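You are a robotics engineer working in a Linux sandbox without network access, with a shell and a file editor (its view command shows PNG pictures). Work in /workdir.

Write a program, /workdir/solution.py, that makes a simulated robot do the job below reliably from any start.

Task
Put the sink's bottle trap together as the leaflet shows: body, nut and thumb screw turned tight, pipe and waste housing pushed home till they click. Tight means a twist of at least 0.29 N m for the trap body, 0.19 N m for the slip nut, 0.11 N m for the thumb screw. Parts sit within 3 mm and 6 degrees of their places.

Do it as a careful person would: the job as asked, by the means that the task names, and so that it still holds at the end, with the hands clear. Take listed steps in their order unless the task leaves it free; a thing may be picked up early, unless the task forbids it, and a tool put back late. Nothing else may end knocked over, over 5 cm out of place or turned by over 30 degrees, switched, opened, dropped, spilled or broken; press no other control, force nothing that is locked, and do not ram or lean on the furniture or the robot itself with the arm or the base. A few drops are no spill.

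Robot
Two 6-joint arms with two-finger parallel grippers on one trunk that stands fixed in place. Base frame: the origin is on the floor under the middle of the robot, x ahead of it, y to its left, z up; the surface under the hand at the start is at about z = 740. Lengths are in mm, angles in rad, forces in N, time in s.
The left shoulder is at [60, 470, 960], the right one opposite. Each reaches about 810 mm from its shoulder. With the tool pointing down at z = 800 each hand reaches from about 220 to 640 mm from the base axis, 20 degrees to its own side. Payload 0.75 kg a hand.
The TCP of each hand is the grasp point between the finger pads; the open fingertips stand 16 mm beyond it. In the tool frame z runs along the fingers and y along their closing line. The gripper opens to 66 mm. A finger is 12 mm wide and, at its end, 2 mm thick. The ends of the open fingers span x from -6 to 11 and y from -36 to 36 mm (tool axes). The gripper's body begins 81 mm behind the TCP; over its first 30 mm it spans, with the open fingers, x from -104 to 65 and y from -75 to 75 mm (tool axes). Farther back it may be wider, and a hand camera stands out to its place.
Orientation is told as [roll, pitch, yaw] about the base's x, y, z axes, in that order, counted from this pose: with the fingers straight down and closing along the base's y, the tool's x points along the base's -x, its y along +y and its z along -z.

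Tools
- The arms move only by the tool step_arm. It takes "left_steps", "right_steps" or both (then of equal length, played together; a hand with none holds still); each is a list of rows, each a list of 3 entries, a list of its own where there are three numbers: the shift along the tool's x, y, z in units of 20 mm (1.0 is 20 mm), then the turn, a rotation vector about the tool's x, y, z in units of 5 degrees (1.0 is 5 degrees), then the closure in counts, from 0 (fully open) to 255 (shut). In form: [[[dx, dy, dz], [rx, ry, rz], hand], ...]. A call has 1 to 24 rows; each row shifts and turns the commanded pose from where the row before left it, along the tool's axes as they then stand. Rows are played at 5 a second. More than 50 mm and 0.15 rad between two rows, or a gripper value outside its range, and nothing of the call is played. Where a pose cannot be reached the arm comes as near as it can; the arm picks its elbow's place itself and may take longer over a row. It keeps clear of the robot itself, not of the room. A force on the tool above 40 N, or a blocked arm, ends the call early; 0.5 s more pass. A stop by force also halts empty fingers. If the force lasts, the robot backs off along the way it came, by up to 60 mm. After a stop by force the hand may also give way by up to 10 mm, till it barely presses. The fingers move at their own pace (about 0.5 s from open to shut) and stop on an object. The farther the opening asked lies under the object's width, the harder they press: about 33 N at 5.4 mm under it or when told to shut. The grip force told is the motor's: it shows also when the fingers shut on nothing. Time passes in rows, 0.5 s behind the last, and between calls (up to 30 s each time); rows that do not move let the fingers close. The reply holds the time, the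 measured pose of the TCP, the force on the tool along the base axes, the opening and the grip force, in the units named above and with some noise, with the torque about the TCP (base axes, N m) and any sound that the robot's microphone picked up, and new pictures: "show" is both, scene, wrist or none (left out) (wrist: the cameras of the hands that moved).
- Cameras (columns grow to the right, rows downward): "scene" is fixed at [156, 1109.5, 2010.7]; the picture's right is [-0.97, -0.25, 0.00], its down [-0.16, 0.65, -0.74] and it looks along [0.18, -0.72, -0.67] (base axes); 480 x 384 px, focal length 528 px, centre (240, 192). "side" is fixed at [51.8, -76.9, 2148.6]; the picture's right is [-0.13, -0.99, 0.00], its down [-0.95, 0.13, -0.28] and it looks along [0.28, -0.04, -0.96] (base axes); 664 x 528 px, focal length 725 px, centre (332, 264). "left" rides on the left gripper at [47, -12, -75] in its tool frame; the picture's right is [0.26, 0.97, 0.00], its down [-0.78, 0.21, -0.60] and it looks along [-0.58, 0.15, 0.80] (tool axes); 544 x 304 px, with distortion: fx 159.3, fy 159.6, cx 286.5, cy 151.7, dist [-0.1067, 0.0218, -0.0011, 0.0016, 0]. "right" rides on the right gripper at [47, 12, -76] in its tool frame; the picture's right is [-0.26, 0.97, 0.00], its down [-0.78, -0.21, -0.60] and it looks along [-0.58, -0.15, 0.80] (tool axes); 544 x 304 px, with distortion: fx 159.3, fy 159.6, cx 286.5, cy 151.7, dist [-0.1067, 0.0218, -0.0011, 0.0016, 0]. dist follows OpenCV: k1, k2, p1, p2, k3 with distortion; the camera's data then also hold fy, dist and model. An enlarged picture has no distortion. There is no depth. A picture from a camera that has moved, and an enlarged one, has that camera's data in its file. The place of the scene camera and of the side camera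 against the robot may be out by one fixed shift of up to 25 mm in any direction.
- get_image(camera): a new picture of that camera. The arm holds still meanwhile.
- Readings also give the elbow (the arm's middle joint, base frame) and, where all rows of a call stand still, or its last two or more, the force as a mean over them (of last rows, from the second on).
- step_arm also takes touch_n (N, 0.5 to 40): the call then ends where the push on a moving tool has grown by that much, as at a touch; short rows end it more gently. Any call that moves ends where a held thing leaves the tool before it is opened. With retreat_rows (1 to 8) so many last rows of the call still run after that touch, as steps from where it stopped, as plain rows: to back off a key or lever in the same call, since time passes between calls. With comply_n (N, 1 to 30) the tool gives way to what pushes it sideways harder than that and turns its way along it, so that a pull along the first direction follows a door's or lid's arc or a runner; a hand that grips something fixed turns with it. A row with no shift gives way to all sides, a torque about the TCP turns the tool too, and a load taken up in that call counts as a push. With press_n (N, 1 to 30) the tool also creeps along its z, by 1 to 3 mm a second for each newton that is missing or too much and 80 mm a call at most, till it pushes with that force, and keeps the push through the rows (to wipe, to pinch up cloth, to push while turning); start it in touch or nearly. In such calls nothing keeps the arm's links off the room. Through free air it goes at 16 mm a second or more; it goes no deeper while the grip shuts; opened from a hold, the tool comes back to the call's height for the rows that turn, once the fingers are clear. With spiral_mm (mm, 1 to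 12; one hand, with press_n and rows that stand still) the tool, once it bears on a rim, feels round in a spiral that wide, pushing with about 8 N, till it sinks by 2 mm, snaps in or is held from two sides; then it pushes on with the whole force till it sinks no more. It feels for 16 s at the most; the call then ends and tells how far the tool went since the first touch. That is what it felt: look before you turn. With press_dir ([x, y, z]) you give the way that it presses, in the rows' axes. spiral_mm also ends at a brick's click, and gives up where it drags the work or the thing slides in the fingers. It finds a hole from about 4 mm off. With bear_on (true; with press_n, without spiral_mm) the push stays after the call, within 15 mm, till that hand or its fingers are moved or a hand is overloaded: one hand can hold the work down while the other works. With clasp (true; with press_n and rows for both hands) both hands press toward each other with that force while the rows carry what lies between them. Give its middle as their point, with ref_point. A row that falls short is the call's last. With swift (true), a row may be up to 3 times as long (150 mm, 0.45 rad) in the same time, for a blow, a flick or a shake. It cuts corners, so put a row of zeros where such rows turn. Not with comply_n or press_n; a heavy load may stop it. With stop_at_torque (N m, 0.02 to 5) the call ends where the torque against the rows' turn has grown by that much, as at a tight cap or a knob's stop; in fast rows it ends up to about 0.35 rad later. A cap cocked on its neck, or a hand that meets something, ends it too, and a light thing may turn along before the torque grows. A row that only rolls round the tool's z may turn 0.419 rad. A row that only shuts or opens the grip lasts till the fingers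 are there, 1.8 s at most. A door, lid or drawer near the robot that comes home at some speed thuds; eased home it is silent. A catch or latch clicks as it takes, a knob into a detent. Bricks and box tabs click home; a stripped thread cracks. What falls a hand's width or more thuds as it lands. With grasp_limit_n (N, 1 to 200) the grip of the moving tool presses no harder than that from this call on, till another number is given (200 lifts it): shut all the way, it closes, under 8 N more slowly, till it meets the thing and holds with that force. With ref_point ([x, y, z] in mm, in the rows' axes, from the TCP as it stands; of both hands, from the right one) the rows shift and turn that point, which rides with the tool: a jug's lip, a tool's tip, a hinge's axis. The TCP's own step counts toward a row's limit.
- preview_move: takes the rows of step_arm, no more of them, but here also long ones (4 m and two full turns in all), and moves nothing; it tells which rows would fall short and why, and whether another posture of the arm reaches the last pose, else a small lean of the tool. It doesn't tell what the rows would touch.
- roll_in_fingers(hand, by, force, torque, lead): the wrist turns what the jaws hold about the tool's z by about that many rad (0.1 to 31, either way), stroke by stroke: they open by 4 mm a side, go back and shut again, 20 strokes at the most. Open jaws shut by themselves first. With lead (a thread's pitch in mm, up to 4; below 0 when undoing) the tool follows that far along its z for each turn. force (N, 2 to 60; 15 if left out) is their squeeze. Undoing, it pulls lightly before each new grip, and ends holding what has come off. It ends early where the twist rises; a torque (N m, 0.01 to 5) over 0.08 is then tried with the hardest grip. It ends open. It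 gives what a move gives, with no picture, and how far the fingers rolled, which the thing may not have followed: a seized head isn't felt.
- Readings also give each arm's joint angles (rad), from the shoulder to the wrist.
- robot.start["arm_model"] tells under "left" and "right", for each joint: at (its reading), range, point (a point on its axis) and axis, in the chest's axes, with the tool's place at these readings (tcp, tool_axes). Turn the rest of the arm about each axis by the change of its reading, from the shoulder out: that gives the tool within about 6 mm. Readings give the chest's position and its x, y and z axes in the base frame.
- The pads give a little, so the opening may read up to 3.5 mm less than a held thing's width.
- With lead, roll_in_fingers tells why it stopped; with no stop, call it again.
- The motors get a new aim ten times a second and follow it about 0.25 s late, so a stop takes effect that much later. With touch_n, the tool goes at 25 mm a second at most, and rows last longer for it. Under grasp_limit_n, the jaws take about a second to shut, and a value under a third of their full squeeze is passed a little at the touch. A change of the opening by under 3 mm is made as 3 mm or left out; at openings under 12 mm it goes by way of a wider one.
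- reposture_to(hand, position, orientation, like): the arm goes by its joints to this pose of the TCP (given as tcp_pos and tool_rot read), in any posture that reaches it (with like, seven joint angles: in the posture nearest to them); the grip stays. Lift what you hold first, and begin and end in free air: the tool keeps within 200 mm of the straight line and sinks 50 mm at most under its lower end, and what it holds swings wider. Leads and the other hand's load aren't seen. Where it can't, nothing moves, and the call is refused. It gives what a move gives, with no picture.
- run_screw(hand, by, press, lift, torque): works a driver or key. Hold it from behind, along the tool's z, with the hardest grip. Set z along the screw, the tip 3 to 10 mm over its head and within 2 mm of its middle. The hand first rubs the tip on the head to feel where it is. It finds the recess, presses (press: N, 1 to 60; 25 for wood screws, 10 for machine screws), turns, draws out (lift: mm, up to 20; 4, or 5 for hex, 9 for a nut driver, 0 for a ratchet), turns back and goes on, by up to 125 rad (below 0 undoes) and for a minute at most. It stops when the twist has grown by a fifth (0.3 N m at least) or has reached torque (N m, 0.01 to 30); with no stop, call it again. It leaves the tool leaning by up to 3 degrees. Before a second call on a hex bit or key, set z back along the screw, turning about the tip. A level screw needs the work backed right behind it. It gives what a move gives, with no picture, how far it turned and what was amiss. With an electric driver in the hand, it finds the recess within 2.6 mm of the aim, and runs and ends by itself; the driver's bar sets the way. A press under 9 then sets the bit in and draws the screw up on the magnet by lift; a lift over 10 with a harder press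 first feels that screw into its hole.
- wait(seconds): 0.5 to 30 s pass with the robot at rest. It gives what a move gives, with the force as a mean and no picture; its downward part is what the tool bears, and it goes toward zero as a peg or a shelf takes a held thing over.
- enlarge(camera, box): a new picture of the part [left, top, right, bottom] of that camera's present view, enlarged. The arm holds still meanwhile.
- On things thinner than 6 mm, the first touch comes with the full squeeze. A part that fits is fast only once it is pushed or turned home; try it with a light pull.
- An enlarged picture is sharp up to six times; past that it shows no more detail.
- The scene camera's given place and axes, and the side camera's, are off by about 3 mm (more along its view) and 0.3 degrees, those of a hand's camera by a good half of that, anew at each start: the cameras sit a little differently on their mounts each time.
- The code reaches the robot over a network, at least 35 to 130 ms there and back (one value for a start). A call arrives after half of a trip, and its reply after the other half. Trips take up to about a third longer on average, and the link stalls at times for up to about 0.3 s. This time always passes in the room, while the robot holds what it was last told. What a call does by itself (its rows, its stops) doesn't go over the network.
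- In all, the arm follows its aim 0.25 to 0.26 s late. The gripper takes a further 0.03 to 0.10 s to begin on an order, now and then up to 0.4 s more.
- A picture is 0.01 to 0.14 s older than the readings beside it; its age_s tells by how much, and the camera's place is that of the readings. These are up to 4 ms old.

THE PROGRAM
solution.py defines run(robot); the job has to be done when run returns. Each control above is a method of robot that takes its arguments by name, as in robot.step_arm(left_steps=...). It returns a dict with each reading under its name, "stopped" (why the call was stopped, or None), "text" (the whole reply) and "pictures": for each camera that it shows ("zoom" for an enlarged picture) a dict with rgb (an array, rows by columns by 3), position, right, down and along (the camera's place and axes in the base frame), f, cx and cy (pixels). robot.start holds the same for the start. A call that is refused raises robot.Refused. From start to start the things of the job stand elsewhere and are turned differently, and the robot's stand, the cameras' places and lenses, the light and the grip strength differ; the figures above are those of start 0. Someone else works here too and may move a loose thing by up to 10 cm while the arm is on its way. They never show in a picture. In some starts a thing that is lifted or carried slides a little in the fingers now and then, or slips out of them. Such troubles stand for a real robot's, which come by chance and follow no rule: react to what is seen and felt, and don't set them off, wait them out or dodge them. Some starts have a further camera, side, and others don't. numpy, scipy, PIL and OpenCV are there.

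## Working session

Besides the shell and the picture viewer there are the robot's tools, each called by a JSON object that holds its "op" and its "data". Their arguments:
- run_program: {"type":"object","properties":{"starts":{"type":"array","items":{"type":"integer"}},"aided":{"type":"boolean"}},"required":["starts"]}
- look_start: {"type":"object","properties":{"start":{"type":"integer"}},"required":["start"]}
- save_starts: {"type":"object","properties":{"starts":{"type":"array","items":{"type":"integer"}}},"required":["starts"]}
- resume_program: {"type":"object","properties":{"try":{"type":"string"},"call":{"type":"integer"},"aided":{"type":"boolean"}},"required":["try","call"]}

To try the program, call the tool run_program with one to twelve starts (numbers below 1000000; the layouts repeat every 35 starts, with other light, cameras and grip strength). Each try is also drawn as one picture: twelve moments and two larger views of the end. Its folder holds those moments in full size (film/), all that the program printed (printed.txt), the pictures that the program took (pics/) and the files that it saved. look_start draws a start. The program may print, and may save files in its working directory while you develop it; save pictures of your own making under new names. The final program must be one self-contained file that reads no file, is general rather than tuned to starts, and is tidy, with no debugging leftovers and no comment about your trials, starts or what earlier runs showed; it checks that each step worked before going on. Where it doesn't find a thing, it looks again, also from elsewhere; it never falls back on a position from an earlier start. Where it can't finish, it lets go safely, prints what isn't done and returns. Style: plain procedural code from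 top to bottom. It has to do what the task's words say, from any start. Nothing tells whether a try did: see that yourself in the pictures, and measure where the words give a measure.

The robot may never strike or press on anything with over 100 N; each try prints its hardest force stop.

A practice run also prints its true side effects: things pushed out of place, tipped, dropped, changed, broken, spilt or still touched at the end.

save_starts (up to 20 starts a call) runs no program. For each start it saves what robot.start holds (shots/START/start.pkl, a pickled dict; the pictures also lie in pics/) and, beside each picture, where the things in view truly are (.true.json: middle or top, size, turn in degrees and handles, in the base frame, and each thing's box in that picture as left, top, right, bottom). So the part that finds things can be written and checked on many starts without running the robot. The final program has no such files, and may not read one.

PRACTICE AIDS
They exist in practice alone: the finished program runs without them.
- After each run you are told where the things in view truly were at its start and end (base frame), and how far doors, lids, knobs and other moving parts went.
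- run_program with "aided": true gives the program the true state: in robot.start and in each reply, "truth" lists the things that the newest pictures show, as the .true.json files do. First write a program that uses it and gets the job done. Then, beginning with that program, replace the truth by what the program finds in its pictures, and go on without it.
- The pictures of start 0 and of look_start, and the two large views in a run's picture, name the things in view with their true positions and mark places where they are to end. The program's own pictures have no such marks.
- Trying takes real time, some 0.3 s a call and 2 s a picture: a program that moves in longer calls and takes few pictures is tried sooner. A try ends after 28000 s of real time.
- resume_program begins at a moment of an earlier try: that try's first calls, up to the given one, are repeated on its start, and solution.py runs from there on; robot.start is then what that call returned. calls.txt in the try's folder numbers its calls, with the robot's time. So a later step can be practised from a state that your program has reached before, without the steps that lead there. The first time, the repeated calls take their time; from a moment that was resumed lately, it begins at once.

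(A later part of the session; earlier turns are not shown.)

View /workdir/tmp/m1.png

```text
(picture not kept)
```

```bash
cd /workdir && ls -la . src dev && wc -l src/*.py dev/*.py
```

```text
.:
total 132
drwxr-xr-x 10 agent agent  4096 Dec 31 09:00 .
drwxr-xr-x 22 root  root   4096 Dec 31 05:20 ..
drwx------  3 agent agent  4096 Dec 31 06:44 .config
-rwxr-xr-x  1 agent agent   265 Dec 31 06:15 build.sh
drwxr-xr-x  2 agent agent  4096 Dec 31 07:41 dev
-rwxr-xr-x  1 agent agent   252 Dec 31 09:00 o.sh
drwxr-xr-x  2 agent agent  4096 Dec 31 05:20 pics
drwxr-xr-x 48 agent agent  4096 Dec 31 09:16 runs
drwxr-xr-x 22 agent agent  4096 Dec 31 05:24 shots
-rw-r--r--  1 agent agent 79529 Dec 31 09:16 solution.py
drwxr-xr-x  2 agent agent  4096 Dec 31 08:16 src
drwxr-xr-x  3 agent agent  4096 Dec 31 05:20 start0
drwxr-xr-x  2 agent agent  4096 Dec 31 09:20 tmp

dev:
total 52
drwxr-xr-x  2 agent agent 4096 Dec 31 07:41 .
drwxr-xr-x 10 agent agent 4096 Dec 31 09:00 ..
-rw-r--r--  1 agent agent 2136 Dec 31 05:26 base0.py
-rw-r--r--  1 agent agent 6920 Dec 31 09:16 dbg.py
-rw-r--r--  1 agent agent 1621 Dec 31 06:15 e1.py
-rw-r--r--  1 agent agent 1160 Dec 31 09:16 e2.py
-rw-r--r--  1 agent agent 2660 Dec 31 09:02 e3.py
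-rw-r--r--  1 agent agent 5192 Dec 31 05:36 kin.py
-rw-r--r--  1 agent agent 1180 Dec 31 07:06 off.py
-rw-r--r--  1 agent agent 7819 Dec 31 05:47 vis.py

src:
total 88
drwxr-xr-x  2 agent agent  4096 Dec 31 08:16 .
drwxr-xr-x 10 agent agent  4096 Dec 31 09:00 ..
-rw-r--r--  1 agent agent  5844 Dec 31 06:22 1_geometry.py
-rw-r--r--  1 agent agent 11677 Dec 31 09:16 2_parts.py
-rw-r--r--  1 agent agent 11007 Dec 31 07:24 3a_vision.py
-rw-r--r--  1 agent agent  7569 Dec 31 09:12 3b_finding.py
-rw-r--r--  1 agent agent  9556 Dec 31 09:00 4_motion.py
-rw-r--r--  1 agent agent 10193 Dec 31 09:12 5_looking.py
-rw-r--r--  1 agent agent 12283 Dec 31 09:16 6_handling.py
-rw-r--r--  1 agent agent  3320 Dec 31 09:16 7_steps.py
   179 src/1_geometry.py
   227 src/2_parts.py
   198 src/3a_vision.py
   140 src/3b_finding.py
   189 src/4_motion.py
   211 src/5_looking.py
   265 src/6_handling.py
    74 src/7_steps.py
    42 dev/base0.py
    98 dev/dbg.py
    30 dev/e1.py
    19 dev/e2.py
    33 dev/e3.py
   102 dev/kin.py
    17 dev/off.py
   116 dev/vis.py
  1940 total
```

```bash
cd /workdir && cat src/1_geometry.py src/2_parts.py
```

```text
"""Puts the bottle trap together in the leaflet's order.

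The hand cameras find the parts by fitting their outlines. Every fit also refines a model of
each arm's own errors, so that the arms can be steered by their joint readings.
Lengths are in mm, angles in rad, poses are 4x4 matrices.
"""
import itertools
from types import SimpleNamespace as Record

import cv2
import numpy as np
from numpy.linalg import norm
from scipy.spatial import ConvexHull

# ---------------------------------------------------------------- geometry

X, Y, Z = np.eye(3)
PI = np.pi


def rot(vector):
    return cv2.Rodrigues(np.array(vector, float))[0]


def rotvec(matrix):
    return cv2.Rodrigues(np.array(matrix[:3, :3]))[0].ravel()


def frame(turn=np.eye(3), place=(0, 0, 0)):
    pose = np.eye(4)
    pose[:3, :3], pose[:3, 3] = turn, place
    return pose


def shift(vector):
    return frame(place=vector)


def inv(pose):
    return frame(pose[:3, :3].T, -pose[:3, 3] @ pose[:3, :3])


def apply(pose, points):
    return np.asarray(points) @ pose[:3, :3].T + pose[:3, 3]


def unit(vector):
    return vector / (norm(vector, axis=-1, keepdims=True) + 1e-12)


def skew(v):
    return np.array([[0, -v[2], v[1]], [v[2], 0, -v[0]], [-v[1], v[0], 0]])


def angle(a, b):
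    return np.arccos(np.clip(unit(a) @ unit(b), -1, 1))


def heading(yaw):
    return np.array([np.cos(yaw), np.sin(yaw), 0])


def twisted(pose, twist, about):
    """The pose shifted by twist[:3] and turned by twist[3:] about a point."""
    turn = rot(twist[3:])
    return frame(turn, about + twist[:3] - turn @ about) @ pose


def carry_twist(source, target):
    """Maps a twist about one point to the same motion told about another point."""
    matrix = np.eye(6)
    matrix[:3, 3:] = skew(source - target)
    return matrix


def turn_twist(turn):
    matrix = np.zeros((6, 6))
    matrix[:3, :3] = matrix[3:, 3:] = turn
    return matrix


def pointing(yaw, tilt=0.0, spin=0.0):
    """Tool axes: fingers down, then raised by tilt toward yaw, then rolled by spin."""
    return rot(Z * yaw) @ rot(Y * (PI - tilt)) @ rot(Z * spin)


# ---------------------------------------------------------------- the arms

HANDS = ("left", "right")
OTHER = {"left": "right", "right": "left"}
SIDE = {"left": 1, "right": -1}
SHOULDER = {hand: np.array([60.0, 470 * SIDE[hand], 960]) for hand in HANDS}
JOINT_AXES = (2, 1, 1, 2, 1, 2)
LINKS = np.array([[0, 0, 0], [59.55, 0, 300], [0, 0, 0], [0, 0, 300], [0, 0, 0], [0, 0, 199.75]])
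JOINT_LOW = np.array([-3.0, -1.75, 0.42, -2.95, 0.25, -3.0])
JOINT_HIGH = np.array([3.0, 1.20, 3.05, 2.95, 2.15, 3.0])

# An arm's errors: joint offsets, shift and turn of its foot, shift and turn of its camera.
ERROR_SPREAD = np.tile([.02, .015, .015, .04, .02, .04] + [3] * 3 + [.01] * 3 + [2] * 3 + [.008] * 3, 2)
ERROR_SLOT = {"left": slice(0, 18), "right": slice(18, 36)}

state = Record()


def chain(hand, joints):
    """The tool's pose by the motors' readings, and each joint's axis and place."""
    turn, place, axes, places = np.eye(3), SHOULDER[hand], [], []
    for value, axis, link in zip(joints, JOINT_AXES, LINKS):
        axes.append(turn[:, axis])
        places.append(place)
        turn = turn @ rot((X, Y, Z)[axis] * value)
        place = place + turn @ link
    return frame(turn, place), np.array(axes), np.array(places)


def read_pose(hand, joints):
    return chain(hand, joints)[0]


def jacobian(hand, joints):
    pose, axes, places = chain(hand, joints)
    return np.vstack([np.cross(axes, pose[:3, 3] - places).T, axes.T])


def read_joints(hand, pose):
    """The joints at which the motors would read this pose; None out of reach."""
    wrist = apply(pose, -LINKS[5]) - SHOULDER[hand]
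    upper, fore, crank = norm(LINKS[1]), norm(LINKS[3]), np.arctan2(LINKS[1, 0], LINKS[1, 2])
    cosine = (wrist @ wrist - upper ** 2 - fore ** 2) / (2 * upper * fore)
    if abs(cosine) > 1:
        return None
    bend = np.arccos(cosine)
    waist = np.arctan2(wrist[1], wrist[0])
    lean = np.arctan2(norm(wrist[:2]), wrist[2]) - np.arctan2(fore * np.sin(bend), upper + fore * cosine)
    m = (rot(Z * waist) @ rot(Y * (lean + bend))).T @ pose[:3, :3]
    return np.array([waist, lean - crank, bend + crank, np.arctan2(m[1, 2], m[0, 2]),
                     np.arccos(np.clip(m[2, 2], -1, 1)), np.arctan2(m[2, 1], -m[2, 0])])


def joints_near(hand, joints, pose, hold):
    """The joints that read this pose, found from close ones; hold weighs keeping to those."""
    now, scale = read_pose(hand, joints), np.repeat([1 / 200, 1], 3)
    miss = np.r_[pose[:3, 3] - now[:3, 3], rotvec(pose @ inv(now))] * scale
    system = np.vstack([jacobian(hand, joints) * scale[:, None], hold * np.eye(6)])
    return joints + np.linalg.lstsq(system, np.r_[miss, np.zeros(6)], rcond=None)[0]


def foot_pose(hand):
    return twisted(np.eye(4), state.errors[ERROR_SLOT[hand]][6:12], SHOULDER[hand])


def tool_pose(hand, joints=None):
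    """Where the tool truly is at these joint readings."""
    joints = state.joints[hand] if joints is None else joints
    return foot_pose(hand) @ read_pose(hand, joints + state.errors[ERROR_SLOT[hand]][:6])


def joints_for(hand, pose):
    """The joint readings that truly put the tool at this pose; None where there are none."""
    joints = read_joints(hand, inv(foot_pose(hand)) @ pose)
    if joints is None:
        return None
    joints = joints - state.errors[ERROR_SLOT[hand]][:6]
    return joints if (joints > JOINT_LOW).all() and (joints < JOINT_HIGH).all() else None


def camera_mount(hand):
    mount = state.mount[hand]
    return twisted(mount, state.errors[ERROR_SLOT[hand]][12:], mount[:3, 3])


def bearing(hand, place):
    return np.arctan2(place[1] - SHOULDER[hand][1], place[0] - SHOULDER[hand][0])


def reach(hand, place):
    return norm((place - SHOULDER[hand])[:2])


# ---------------------------------------------------------------- the parts' shapes

TABLE_TOP, BOARD_TOP = 740.0, 752.0

# Sections of the round parts: radius, height, and whether that corner shows as an edge
# (-1: neither it nor the side that follows is a real outline).
PROFILES = {
    "bowl": [(0, 0, 0), (26, 0, 1), (26, 27, 0), (29, 27, 1), (29, 30, 1), (24.3, 30, 0), (24.3, 41.2, 1),
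             (23, 43, 1), (20.9, 43, 1), (20.9, 3, 0), (0, 3, 0)],
    "seal": [(25, 0, 0), (28.5, 0, 1), (28.5, 3, 1), (25, 3, 1)],
    "body": [(25.4, 0, 1), (28.5, 0, 1), (28.5, 14.2, 1), (27.8, 14.2, 0), (27.7, 59.7, 1), (25.6, 61.7, 1),
             (23.1, 61.7, 0), (23.1, 78, 1), (20.7, 78, 1), (20.7, 74.5, 0), (16.4, 74.5, 1), (16.4, 58, 0),
             (24.7, 58, 0)],
    "washer": [(16.4, 0, 0), (20.5, 0, 1), (20.5, 6, 1), (17.5, 6, 1), (16.4, 5, 1)],
    "nut": [(24.2, 0, 1), (27.5, 0, 1), (27.5, 18, 1), (26.5, 19, 0), (18, 19, 1), (16.4, 18, 0), (16.4, 16, 1),
            (24.2, 16, 0)],
    "pipe": [(13, 0, 1), (15, 0, 1), (16, 1.2, 1), (16, 67, 0), (19, 67, 1), (19, 71, 1), (16, 71, 0),
             (16, 83.8, 1), (15, 85, 1), (13, 85, 1)],
    "housing": [(16.7, 0, 0), (19.8, 0, 1), (19.8, 18.4, 0), (28.5, 27, 1), (28.5, 36, 1), (21.2, 36, 0),
                (21.2, 38, 1), (20.4, 39, 1), (18.2, 39, 1), (18.2, 20, 0)],
    "gasket": [(22, 0, 0), (28.5, 0, 1), (28.5, 4, 1), (22, 4, 1)],
    "strainer": [(3.8, 0, 0), (17, 0, 1), (17, 9.5, 0), (29, 9.5, 1), (29, 11, 0), (28.2, 12, 1), (16.4, 12, 1),
                 (15.6, 11, 0), (15.6, 2, 0), (3.8, 2, 1)],
    "screw": [(0, 0, 0), (2, 0, 1), (3, 1, 0), (3, 14, 0), (7, 14, 1), (7, 25, 0), (12, 25, 1), (12, 36.2, 1),
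              (11, 37, 1), (0, 37, 0)],
    "block": [(3.7, 0, 0), (15, 0, -1), (15, 16, 0), (3.7, 16, 1)],
    **{ring + " peg": [(0, 0, 0), (radius, 0, 0), (radius, 12, 0), (radius - 1, 13, 1), (0, 13, 0)]
       for ring, radius in (("seal", 23.6), ("washer", 15.3), ("gasket", 20.8))},
}
FIXTURES = {"seal peg": (-60, 130), "washer peg": (-60, 220), "gasket peg": (-60, -130), "block": (-10, -310)}
BOARD_HALF = np.array([170, 380])
OUTLET = [(12.4, 20, 0), (16.1, 20, 0), (16.1, 51.6, 1), (12.4, 51.6, 1)]
BOSS = [(3, 20, 0), (7, 20, -1), (7, 28, 1), (3.3, 28, 1)]


def make_shape(pieces, lines=()):
    """Round pieces, each with its pose in the shape's frame, and straight edges."""
    pieces = [(np.array(profile, float), pose) for profile, pose in pieces]
    rims = [apply(pose, [r * heading(yaw) + z * Z for r, z, _ in profile for yaw in np.arange(16) * PI / 8])
            for profile, pose in pieces]
    points = np.vstack(rims + [np.array(line) for line in lines])
    hull = points[ConvexHull(points).vertices]
    middle = Z * (hull[:, 2].min() + hull[:, 2].max()) / 2
    drums = [(inv(pose), np.array([(max(a[0], b[0]), a[1], b[1]) for a, b in zip(profile, profile[1:]) if b[1] > a[1]]))
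             for profile, pose in pieces]
    return Record(pieces=pieces, lines=lines, hull=hull, drums=drums, middle=middle, height=hull[:, 2].max(),
                  size=norm(hull - middle, axis=1).max())


def part_shape(name):
    pieces, lines = [(PROFILES[name], np.eye(4))], []
    if name == "body":
        pieces.append((OUTLET, frame(rot(Y * PI / 2), Z * 37.7)))
    if name == "housing":
        pieces.append((BOSS, np.eye(4)))
    if name == "block":
        corners = [21.2 * heading(PI / 4 + k * PI / 2) + 16 * Z for k in range(5)]
        lines = list(zip(corners, corners[1:]))
    return make_shape(pieces, lines)


SHAPES = {name: part_shape(name) for name in PROFILES}


def ray_hits(shape, origins, ways):
    """How far along each ray it crosses the shape's faces (nan for a miss)."""
    found = []
    for profile, pose in shape.pieces:
        a, b = profile[:, :2], np.roll(profile[:, :2], -1, 0)
        flat = a[:, 1] == b[:, 1]
        slope = (b[:, 0] - a[:, 0]) / np.where(flat, 1, b[:, 1] - a[:, 1])
        px, py, pz = apply(inv(pose), origins).T[:, :, None]
        dx, dy, dz = (ways @ pose[:3, :3]).T[:, :, None]
        r0, r1 = a[:, 0] + slope * (pz - a[:, 1]), slope * dz
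        qa, qb, qc = dx * dx + dy * dy - r1 * r1, px * dx + py * dy - r0 * r1, px * px + py * py - r0 * r0
        with np.errstate(all="ignore"):
            root = np.sqrt(qb * qb - qa * qc)
            for t in ((root - qb) / qa, (-root - qb) / qa):
                z = pz + t * dz
                found.append(np.where(~flat & ((z - a[:, 1]) * (z - b[:, 1]) <= 0), t, np.nan))
            t = (a[flat, 1] - pz) / dz
            r = np.hypot(px + t * dx, py + t * dy)
            found.append(np.where((r - a[flat, 0]) * (r - b[flat, 0]) <= 0, t, np.nan))
    return np.hstack(found)


def piece_edges(profile, eye, gap):
    """Rows of point, direction and outward normal along a round piece's rims and flanks."""
    sides = np.roll(profile[:, :2], -1, 0) - profile[:, :2]
    lengths = norm(sides, axis=1)
    normals = np.c_[sides[:, 1], -sides[:, 0]] / lengths[:, None]
    rows = []
    for i, (r, z, shows) in enumerate(profile):
        if shows > 0:
            count = max(12, int(2 * PI * r / gap))
            yaw = np.arange(count) * 2 * PI / count
            out = np.stack([np.cos(yaw), np.sin(yaw), 0 * yaw], 1)
            corner = normals[i] + normals[i - 1]
            rows.append(np.stack([r * out + z * Z, out @ skew(-Z), corner[0] * out + corner[1] * Z], 1))
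        if shows >= 0 and normals[i, 0] > .3 and lengths[i] > 1.2:
            cosine = (r - normals[i, 1] / normals[i, 0] * (eye[2] - z)) / (norm(eye[:2]) + 1e-9)
            for sign in (1, -1) if abs(cosine) < 1 else ():
                out = heading(np.arctan2(eye[1], eye[0]) + sign * np.arccos(cosine))
                along = sides[i, 0] * out + sides[i, 1] * Z
                count = max(1, int(lengths[i] / gap))
                flank = np.tile([r * out + z * Z, along / lengths[i], normals[i, 0] * out + normals[i, 1] * Z],
                                (count, 1, 1))
                flank[:, 0] += (np.arange(count)[:, None] + .5) / count * along
                rows.append(flank)
    return np.concatenate(rows)


def outline(shape, pose, gap):
    """The edges that a camera sees of a shape at this pose in its frame: points, directions, weights."""
    eye = inv(pose)[:3, 3]
    rows = []
    for profile, place in shape.pieces:
        rows.append(piece_edges(profile, apply(inv(place), eye), gap) @ place[:3, :3].T)
        rows[-1][:, 0] += place[:3, 3]
    for a, b in shape.lines:
        rows.append([[point, unit(b - a), Z] for point in np.linspace(a, b, int(norm(b - a) / gap))])
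    points, ways, normals = np.concatenate(rows).transpose(1, 0, 2)
    hits = ray_hits(shape, points + .03 * normals, unit(eye - points))
    seen = ~(hits > 0).any(1)
    weights = np.where(~(hits < 0).any(1), 1, np.where((hits > -1.5).any(1), .4, .8))
    return apply(pose, points[seen]), ways[seen] @ pose[:3, :3].T, weights[seen]


# A finger's corners in the tool frame, y counted outward from its pad.
FINGER = np.array([(x, y, z) for xs, ys, z in (((-6, 8), (0, 3), 16), ((-19, 19), (2, 28), -40), ((-21, 21), (0, 42), -70))
                   for x in xs for y in ys], float)


def finger_points(width):
    """Points on the outside of each finger, the closer together the nearer its tip."""
    rims = [np.vstack([rim, (rim[:2] + rim[2:]) / 2]) for rim in FINGER.reshape(3, 4, 3)]
    points = np.vstack([rims[0] + (rims[1] - rims[0]) * part for part in (0, .07, .15, .25, .35, .5, .7, 1)] + rims[2:])
    return [(points + Y * width / 2) * [1, sign, 1] - .7 * Y for sign in (1, -1)]


# ---------------------------------------------------------------- where things are

def new_thing(name, pose, spread, hand=None):
    """A belief about a part's pose: in the room, or in the tool frame of the hand that holds it."""
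    shape = state.shapes[name]
    spread = np.array(spread, float)
    return Record(name=name, shape=shape, hand=hand, guess=pose, spread=spread, twist=np.zeros(6), sightings=[],
                  pivot=12 * Z if hand else apply(pose, shape.middle), gain=np.zeros((6, 36)), cov=np.diag(spread ** 2))


def own_pose(thing):
    return twisted(thing.guess, thing.twist, thing.pivot)


def pose_of(thing):
    return tool_pose(thing.hand) @ own_pose(thing) if thing.hand else own_pose(thing)


def middle_of(thing):
    return apply(pose_of(thing), thing.shape.middle)


def arm_effect(hand, joints, point):
    """How a point that rides on the tool moves with the arm's joint and foot errors."""
    _, axes, places = chain(hand, joints + state.errors[ERROR_SLOT[hand]][:6])
    return np.hstack([np.vstack([np.cross(axes, point - places).T, axes.T]), carry_twist(SHOULDER[hand], point)])


def expected_view(thing, view):
    """The thing's pose in a camera's frame, and how that depends on the arms' errors and its own."""
    tool = tool_pose(view.hand, view.joints[view.hand])
    camera = tool @ camera_mount(view.hand)
    parent = tool_pose(thing.hand, view.joints[thing.hand]) if thing.hand else np.eye(4)
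    pose = parent @ own_pose(thing)
    middle = apply(pose, thing.shape.middle)
    by_arms = np.zeros((6, 36))
    by_arms[:, ERROR_SLOT[view.hand]] = -np.hstack([arm_effect(view.hand, view.joints[view.hand], middle),
                                                    carry_twist(camera[:3, 3], middle) @ turn_twist(tool[:3, :3])])
    if thing.hand:
        by_arms[:, ERROR_SLOT[thing.hand]][:, :12] += arm_effect(thing.hand, view.joints[thing.hand], middle)
    by_own = carry_twist(apply(parent, thing.pivot + thing.twist[:3]), middle) @ turn_twist(parent[:3, :3])
    to_camera = turn_twist(camera[:3, :3].T)
    return inv(camera) @ pose, to_camera @ by_arms, to_camera @ by_own


def pose_gap(shape, a, b):
    """The twist about the shape's middle that leads from pose b to pose a."""
    return np.r_[apply(a, shape.middle) - apply(b, shape.middle), rotvec(a @ inv(b))]


def adjust(rounds=2):
    """Fits the arms' errors and the things' poses to all sightings so far."""
    for _ in range(rounds):
        normal, pull = np.diag(ERROR_SPREAD ** -2), -state.errors / ERROR_SPREAD ** 2
        for thing in state.sighted:
            block, side = np.zeros((42, 42)), np.zeros(42)
            for sighting in thing.sightings:
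                pose, by_arms, by_own = expected_view(thing, sighting)
                miss = sighting.offset - pose_gap(thing.shape, pose, sighting.pose)
                sighting.misfit = miss @ sighting.weight @ miss
                effect = np.hstack([by_arms, by_own])
                weighed = effect.T @ sighting.weight / (1 + sighting.age * sighting.misfit / 20)
                block += weighed @ effect
                side += weighed @ miss
                sighting.age = 1
            thing.cov = np.linalg.inv(block[36:, 36:] + np.diag(thing.spread ** -2))
            thing.gain = thing.cov @ block[36:, :36]
            step = thing.cov @ (side[36:] - thing.twist / thing.spread ** 2)
            thing.twist = thing.twist + step
            normal += block[:36, :36] - block[:36, 36:] @ thing.gain
            pull += side[:36] - block[:36, 36:] @ step
        state.errors_cov = np.linalg.inv(normal)
        step = state.errors_cov @ pull
        state.errors = state.errors + step
        for thing in state.sighted:
            thing.twist = thing.twist - thing.gain @ step


def add_sighting(thing, sighting):
    if not thing.sightings:
        state.sighted.append(thing)
        if not thing.hand:  # Where on the table a part was expected tells nothing about the arms.
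            thing.spread[:2] = 30
    thing.sightings.append(sighting)
    adjust()
```

```bash
cd /workdir && cat src/3a_vision.py src/3b_finding.py
```

```text
# ---------------------------------------------------------------- pictures

def picture_pose(picture):
    return frame(rot(rotvec(np.c_[picture["right"], picture["down"], picture["along"]])), picture["position"])


def snapshot(hand, box):
    """An enlarged picture of a hand camera, with the arms' joints at that moment."""
    picture = state.robot.enlarge(camera=hand, box=[int(v) for v in box])["pictures"]["zoom"]
    state.joints[hand] = joints_near(hand, state.joints[hand], picture_pose(picture) @ inv(state.mount[hand]), .03)
    return Record(hand=hand, joints=dict(state.joints), widths=dict(state.width), rgb=np.asarray(picture["rgb"]),
                  f=picture["f"], centre=np.array([picture["cx"], picture["cy"]]), maps={})


def box_around(hand, points):
    """The part of a hand camera's picture that holds these points of the room."""
    lens = state.lens[hand]
    seen = apply(inv(tool_pose(hand) @ camera_mount(hand)), points)
    flat = np.clip(seen[:, :2] / np.maximum(seen[:, 2:], 10), -2, 2)
    r2 = (flat ** 2).sum(1, keepdims=True)
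    pixels = lens["f"] * flat * (1 + lens["dist"][0] * r2 + lens["dist"][1] * r2 ** 2) + [lens["cx"], lens["cy"]]
    size = np.array(np.shape(lens["rgb"])[1::-1])
    span = size * np.clip((np.ptp(pixels, axis=0) / size).max(), 1 / 6, 1)
    corner = np.clip((pixels.min(0) + pixels.max(0) - span) / 2, 0, size - span)
    return np.r_[corner, corner + span]


def project(view, points):
    return view.f * points[..., :2] / points[..., 2:] + view.centre


def edge_normals(view, points, ways):
    along = unit(project(view, points + .1 * ways) - project(view, points))
    return np.c_[along[:, 1], -along[:, 0]]


def pixel_effect(view, points, normals, about):
    """How far each point's image moves along its normal for a twist of the thing."""
    push = view.f / points[:, 2:] * np.c_[normals, -(normals * points[:, :2]).sum(1) / points[:, 2]]
    return np.c_[push, np.cross(points - about, push)]


def in_picture(view, points):
    pixels = project(view, points)
    return ((pixels > 2) & (pixels < np.array(view.rgb.shape[1::-1]) - 3)).all(1) & (points[:, 2] > 10)


def in_glare(view, points):
    """Which points fall where sunlight has burnt the picture out."""
    if "glare" not in view.maps:
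        view.maps["glare"] = cv2.erode(view.rgb.min(2), np.ones((7, 7))) > 238
    columns, rows = np.round(project(view, points)).astype(int).T
    return view.maps["glare"][rows, columns]


def unhidden(view, points, others=()):
    """Which points (camera frame) are not behind a finger, the other arm or another thing."""
    to_camera = inv(tool_pose(view.hand, view.joints[view.hand]) @ camera_mount(view.hand))
    free = np.ones(len(points), bool)
    for hand in HANDS:
        for corners in finger_points(view.widths[hand]):
            planes = ConvexHull(apply(to_camera @ tool_pose(hand, view.joints[hand]), corners)).equations
            slope = points @ planes[:, :3].T + 1e-9
            cut = (1.2 - planes[:, 3]) / slope
            free &= np.where(slope < 0, cut, 0).max(1) > np.where(slope > 0, cut, 1).min(1)
    centres, radii = arm_balls(OTHER[view.hand], view.joints[OTHER[view.hand]], 0)
    centres, ways = apply(to_camera, centres[radii > 10]), unit(points)
    along = np.clip(ways @ centres.T, 0, norm(points, axis=1, keepdims=True))
    free &= (norm(along[..., None] * ways[:, None] - centres, axis=2) > radii[radii > 10]).all(1)
    for other in others:
        pose = expected_view(other, view)[0]
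        middle = apply(pose, other.shape.middle)
        if len(points) and norm(np.cross(ways, middle), axis=1).min() < other.shape.size:
            hits = ray_hits(other.shape, apply(inv(pose), points), -ways @ pose[:3, :3])
            free &= ~((hits > 1) & (hits < norm(points, axis=1, keepdims=True))).any(1)
    return free


PAD = 200


def edge_maps(view, scale):
    """The picture's edges at a smaller scale, one padded map for each of twelve directions."""
    if scale not in view.maps:
        small = cv2.resize(view.rgb, None, fx=scale, fy=scale, interpolation=cv2.INTER_AREA)
        small = cv2.GaussianBlur(small.astype(np.float32), (0, 0), .6)
        gx, gy = cv2.Scharr(small, -1, 1, 0) / 32, cv2.Scharr(small, -1, 0, 1) / 32
        a, b = (gx * gx - gy * gy).sum(2), (2 * gx * gy).sum(2)
        strength = np.hypot(a, b) / (.35 + small.mean(2) / 150) ** 2
        strength, way = strength / (strength + 36), np.arctan2(b, a)
        maps = [strength * (np.maximum(np.cos(way - k * PI / 6), 0) ** 4 - .15) for k in range(12)]
        view.maps[scale] = np.array([np.pad(cv2.GaussianBlur(m, (0, 0), 1), PAD) for m in maps], np.float32)
    return view.maps[scale]


def shift_scores(view, scale, points, ways, weights, radius):
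    """How well an outline matches the picture's edges at each shift up to radius (scaled pixels)."""
    maps = edge_maps(view, scale)
    windows = np.lib.stride_tricks.sliding_window_view(maps, (2 * radius + 1,) * 2, axis=(1, 2))
    normals = edge_normals(view, points, ways)
    way = np.round(np.arctan2(normals[:, 1], normals[:, 0]) * 12 / PI).astype(int) % 12
    corner = np.round((project(view, points) + .5) * scale - .5).astype(int) + PAD - radius
    corner = np.clip(corner, 0, np.array(windows.shape[2:0:-1]) - 1)
    return np.tensordot(weights.astype(np.float32), windows[way, corner[:, 1], corner[:, 0]], 1) / weights.sum()


def clear_outline(view, shape, pose, gap, others):
    points, ways, weights = outline(shape, pose, gap)
    keep = in_picture(view, points) & unhidden(view, points, others)
    keep[keep] = ~in_glare(view, points[keep])
    return points[keep], ways[keep], weights[keep], weights[keep].sum() / weights.sum()


def rough_fit(view, shape, pose, cov, others):
    """Searches the poses that the belief allows for the one whose outline matches best."""
    middle = apply(pose, shape.middle)
    points, ways, weights, _ = clear_outline(view, shape, pose, 2.5, others)
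    if len(points) < 12:
        return pose
    scale = min(1.0, round(1.4 * middle[2] / view.f, 2))
    effect = scale * np.array([pixel_effect(view, points, np.tile(n, (len(points), 1)), middle) for n in np.eye(2)])
    slide = effect.mean(1)
    slide_cov = slide @ cov @ slide.T + .01 * np.eye(2)
    per_slide = cov @ slide.T @ np.linalg.inv(slide_cov)
    rest = np.linalg.cholesky(cov - per_slide @ slide @ cov + 1e-10 * np.eye(6))
    across = scale * pixel_effect(view, points, edge_normals(view, points, ways), middle)
    _, sizes, modes = np.linalg.svd(across @ rest / np.sqrt(len(points)), full_matrices=False)
    radius = int(np.clip(3 * np.sqrt(slide_cov.diagonal().max()), 1, 70))
    slides = np.stack(np.meshgrid(*[np.arange(-radius, radius + 1)] * 2), -1)
    penalty = ((slides @ np.linalg.inv(slide_cov)) * slides).sum(2)
    counts = [min(int(2.2 * size + .3), most) for size, most in zip(sizes, (5, 2, 1))]
    best = (-np.inf, pose)
    for amounts in itertools.product(*[np.arange(-n, n + 1) * 2.6 / (n + .5) for n in counts]):
        twist = rest @ (amounts @ modes[:3])
        move = twisted(np.eye(4), twist, middle)
        scores = shift_scores(view, scale, apply(move, points), ways @ move[:3, :3].T, weights, radius)
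        scores = scores - .004 * (penalty + np.dot(amounts, amounts))
        if scores.max() > best[0]:
            best = (scores.max(), twisted(pose, twist + per_slide @ slides.reshape(-1, 2)[scores.argmax()], middle))
    return best[1]


def edges_across(image, pixels, normals, span):
    """The four strongest edges on a line across each outline point: offsets and strengths."""
    steps = np.arange(-span - 1.5, span + 1.6, .5)
    colours = 0
    for aside in (-1.5, 0, 1.5):
        start = pixels + aside * np.c_[-normals[:, 1], normals[:, 0]]
        at = (start[:, None] + steps[:, None] * normals[:, None]).astype(np.float32)
        colours = colours + cv2.remap(image, at[..., 0], at[..., 1], cv2.INTER_CUBIC, borderMode=cv2.BORDER_REPLICATE) / 3
    contrast = norm(colours[:, 2:] - colours[:, :-2], axis=2) / (.35 + colours[:, 1:-1].mean(2) / 150)
    a, b, c = contrast[:, :-2], contrast[:, 1:-1], contrast[:, 2:]
    peaks = np.where((b > a) & (b >= c), b, 0)
    offsets = steps[2:-2] + np.clip(.25 * (a - c) / np.minimum(a - 2 * b + c, -1e-6), -1, 1)
    order = np.argsort(-peaks, 1)[:, :4]
    return np.take_along_axis(offsets, order, 1), np.take_along_axis(peaks, order, 1)


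def match(view, thing, others=()):
    """Fits the thing's outline to a picture. The result's support is the share of it found as edges."""
    shape = thing.shape
    expected, by_arms, by_own = expected_view(thing, view)
    by_arms = by_arms - by_own @ thing.gain
    sight = apply(expected, shape.middle)
    noise = np.diag([.12] * 3 + [.012] * 3) ** 2
    noise[:3, :3] += np.outer(sight, sight) * (.2 / shape.size) ** 2
    cov = by_arms @ state.errors_cov @ by_arms.T + by_own @ thing.cov @ by_own.T + 4 * noise
    belief = np.linalg.inv(cov)
    pose = rough_fit(view, shape, expected, cov, others)
    if norm(pose_gap(shape, pose, expected) * np.repeat([1, shape.size], 3)) > 4:
        pose = rough_fit(view, shape, pose, np.linalg.inv(belief + np.diag([.1] * 3 + [100] * 3)), others)
    image = cv2.GaussianBlur(view.rgb.astype(np.float32), (0, 0), .7)
    zoom = view.f / sight[2]
    result = Record(hand=view.hand, joints=view.joints, support=0, share=0, age=0, pose=pose, surprise=0)
    for slack in (.6 * zoom + .5, .3 * zoom + .6, .15 * zoom + .6, .05 * zoom + .65, .05 * zoom + .65):
        points, ways, weights, result.share = clear_outline(view, shape, pose, 1, others)
        if len(points) < 30:
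            return result
        middle = apply(pose, shape.middle)
        normals = edge_normals(view, points, ways)
        offsets, strengths = edges_across(image, project(view, points), normals, int(3 * slack + 2))
        quality = strengths ** 2 / (strengths ** 2 + 36) * np.sqrt(strengths / (strengths[:, :1] + 1e-6))
        effect = pixel_effect(view, points, normals, middle)
        moved, twist = pose_gap(shape, pose, expected), np.zeros(6)
        for _ in range(8):
            odds = quality * np.exp(-.5 * ((offsets - (effect @ twist)[:, None]) / slack) ** 2)
            odds *= weights[:, None] / (odds.sum(1, keepdims=True) + .15)
            normal, pull = effect.T * odds.sum(1) @ effect / 4, effect.T @ (odds * offsets).sum(1) / 4
            twist = np.linalg.solve(normal + belief, pull - belief @ moved)
        result.pose, pose = pose, twisted(pose, twist, middle)
    result.offset = np.linalg.solve(normal + np.diag([1e-4] * 3 + [1] * 3), pull)
    result.weight = np.linalg.solve(np.eye(6) + normal @ noise, normal)
    by_direction = np.linalg.solve(normals.T * weights @ normals + np.eye(2), normals.T * odds.sum(1) @ normals)
    result.support = min(odds.sum() / weights.sum(), np.linalg.eigvals(by_direction).real.min() + .1)
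    result.surprise = (moved + twist) @ belief @ (moved + twist)
    return result


# ---------------------------------------------------------------- finding parts in a picture

# The leans of its axis (degrees) at which a part comes to rest; the first is how it is laid out.
RESTS = {"bowl": (0, 180, 84), "seal": (0, 18), "body": (91, 0, 180), "washer": (0, 23), "nut": (0, 180, 90),
         "pipe": (87.4, 0, 180), "housing": (0, 180, 72, 90), "gasket": (0, 18), "strainer": (0, 180, 38, 160),
         "screw": (90, 180, 68)}
RINGS = ("seal", "washer", "gasket")
PEG_HEIGHT = 10.0


def resting_poses(shape, lean, level):
    """The part's poses at rest over the origin, in steps of yaw."""
    steps = max(1, int(max(shape.size, 32) * np.sin(lean)))
    for roll in (1.31, -1.31) if steps > 1 and shape.hull[:, 0].max() > 40 else (0,):
        for yaw in np.arange(steps) * 2 * PI / steps:
            turn = rot(Z * yaw) @ rot(Y * lean) @ rot(Z * roll)
            yield frame(turn, np.r_[-(turn @ shape.middle)[:2], level - (shape.hull @ turn[2]).min()])


def from_above(view):
    """The picture redrawn as if its camera looked straight down, at two pixels to the mm."""
    camera = tool_pose(view.hand, view.joints[view.hand]) @ camera_mount(view.hand)
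    above = frame(pointing(0), camera[:3, 3])
    height = camera[2, 3] - BOARD_TOP - 15
    lens = np.array([[view.f, 0, view.centre[0]], [0, view.f, view.centre[1]], [0, 0, 1]])
    warp = np.diag([2 * height, 2 * height, 1]) @ (inv(above) @ camera)[:3, :3] @ np.linalg.inv(lens)
    rows, columns = view.rgb.shape[:2]
    corners = np.array([[0, 0, 1], [columns, 0, 1], [0, rows, 1], [columns, rows, 1]]) @ warp.T
    corners = np.clip(corners[:, :2] / np.maximum(corners[:, 2:], .05), -1000, 1000)
    low = corners.min(0)
    warp = np.array([[1, 0, -low[0]], [0, 1, -low[1]], [0, 0, 1]]) @ warp
    rgb = cv2.warpPerspective(view.rgb, warp, (np.ptp(corners, axis=0) + 9).astype(int).tolist(),
                              borderMode=cv2.BORDER_REPLICATE)
    return Record(rgb=rgb, f=2 * height, centre=-low, maps={}, pose=above, to_view=inv(camera) @ above)


def busy_spots(view, top):
    """Places on the table where edges of many directions meet, as they do on a part."""
    maps = np.maximum(edge_maps(top, .35)[:, PAD:-PAD, PAD:-PAD], 0)
    busy = np.sort([cv2.GaussianBlur(m, (0, 0), 13) for m in maps], axis=0)[:8].mean(0)
    rows, columns = np.nonzero((busy == cv2.dilate(busy, np.ones((25, 25)))) & (busy > .0025))
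    points = np.c_[np.c_[columns, rows] / .35 - top.centre, np.full(len(rows), top.f)] / 2
    seen = apply(top.to_view, points)
    spots = apply(top.pose, points)[in_picture(view, seen) & unhidden(view, seen)]
    return spots[(spots[:, 0] > 170) & (spots[:, 0] < 780) & (np.abs(spots[:, 1]) < 680)]


def tints(rgb):
    """Redness and yellowness of colours, free of their brightness."""
    light = np.log(rgb + 8.0)
    return light[..., :2] - light[..., 1:]


def wood_tint(views):
    """The board's tint in a camera, by which that camera's colour cast is allowed for."""
    tint = tints(np.array([view.rgb[::4, ::4] for view in views])).reshape(-1, 2)
    warmth = tint @ [.5, .85]
    return np.median(tint[warmth > np.percentile(warmth, 90) - .2], 0)


def coloured_like(name, hand, rgb):
    """Which of these pixels have the colour of the part or of paper."""
    red, yellow = np.moveaxis(tints(rgb) - state.wood[hand], -1, 0)
    cool, crimson = -(1.05 * red + 1.75 * yellow), red - .55 * yellow
    light, burnt = np.log(rgb.mean(-1) + 8), rgb.min(-1) > 225
    if name == "seal":
        return (light < np.percentile(light, 65) - .55) & (cool < 1.9) & (crimson < .2)
    if name == "washer":
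        return cool > 1.9
    if name == "gasket":
        return crimson > .17
    if name == "screw":
        return (yellow > .15) & (crimson < -.13)
    if name == "paper":
        return (np.abs(cool - .95) < .3) & (np.abs(crimson) < .07) & ~burnt
    return (cool > .55) & (cool < 2) & (crimson < .17) | burnt


def colour_match(name, view, shape, pose):
    """From 0 to 1: the part's colour inside its outline, none in its bore, and no leaflet round it."""
    middle = apply(pose, shape.middle)
    across = unit(np.cross(middle, X))
    grid = np.linspace(-1.3, 1.3, 27) * shape.size
    points = (middle + grid[:, None, None] * across + grid[:, None] * unit(np.cross(middle, across))).reshape(-1, 3)
    points = points[in_picture(view, points) & unhidden(view, points)]
    inside = np.isfinite(ray_hits(shape, apply(inv(pose), points), unit(points) @ pose[:3, :3])).any(1)
    pixels = np.round(project(view, points)).astype(int)
    sides = ConvexHull(project(view, apply(pose, shape.hull))).equations
    outside = (pixels @ sides[:, :2].T + sides[:, 2]).max(1) > -1
    if inside.sum() < 5 or outside.sum() < 5:
        return 0
    rgb = view.rgb[pixels[:, 1], pixels[:, 0]]
    like = coloured_like(name, view.hand, rgb)
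    bore = ~inside & ~outside
    merit = like[inside].mean() * (1 - .6 * like[bore].sum() / (bore.sum() + 15))
    return merit * (1 - .8 * coloured_like("paper", view.hand, rgb)[outside].mean())


def best_rests(top, name, lean, spot):
    """The few resting poses near a spot whose outlines match the edges best, with their scores."""
    shape = state.shapes[name]
    scale, radius = (.35, 26) if shape.size > 25 else (.6, 40)
    scored = []
    for pose in resting_poses(shape, np.radians(lean), BOARD_TOP + PEG_HEIGHT * (name in state.on_pegs)):
        pose = inv(top.pose) @ shift(spot * [1, 1, 0]) @ pose
        scores = shift_scores(top, scale, *outline(shape, pose, shape.size / 10), radius)
        row, column = np.unravel_index(scores.argmax(), scores.shape)
        scored.append((scores.max(), shift(np.r_[column - radius, row - radius, 0] / (2 * scale)) @ pose))
    return sorted(scored, key=lambda pair: -pair[0])[:3]


def candidates(view, wanted, spots=None):
    """Likely poses in one picture for the wanted parts, {name: leans}, at given spots or anywhere."""
    top = from_above(view)
    spots = busy_spots(view, top) if spots is None else spots
    found = []
    for name, leans in wanted.items():
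        shape = state.shapes[name]
        colour = cv2.blur(coloured_like(name, view.hand, top.rgb[::4, ::4]).astype(np.float32), (35, 35))
        bests = []
        for spot, lean in itertools.product(spots, leans):
            pixel = project(top, apply(inv(top.pose), spot)).astype(int) // 4
            column, row = np.clip(pixel, 0, np.array(colour.shape[::-1]) - 1)
            if colour[row, column] > (.15 if shape.size > 40 else .015):
                bests += [(score * colour_match(name, view, shape, top.to_view @ pose), top.pose @ pose)
                          for score, pose in best_rests(top, name, lean, spot)]
        for score, pose in sorted(bests, key=lambda pair: -pair[0])[:5 + len(leans) // 3]:
            sway = .03 if len(leans) < 5 else .1
            thing = new_thing(name, pose, [3, 3, 6, sway, sway, .12])
            _, by_arms, by_own = expected_view(thing, view)
            thing.gain = np.linalg.solve(by_own, by_arms)
            sighting = match(view, thing) if score > .03 else None
            if sighting and sighting.share > .5:
                seen = top.pose @ inv(top.to_view) @ sighting.pose
                merit = sighting.support ** 2 * colour_match(name, view, shape, sighting.pose) * sighting.share ** .3
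                found.append(Record(name=name, pose=seen, place=apply(seen, shape.middle), merit=merit, sighting=sighting))
    view.maps = {}
    return sorted(found, key=lambda candidate: -candidate.merit)
```

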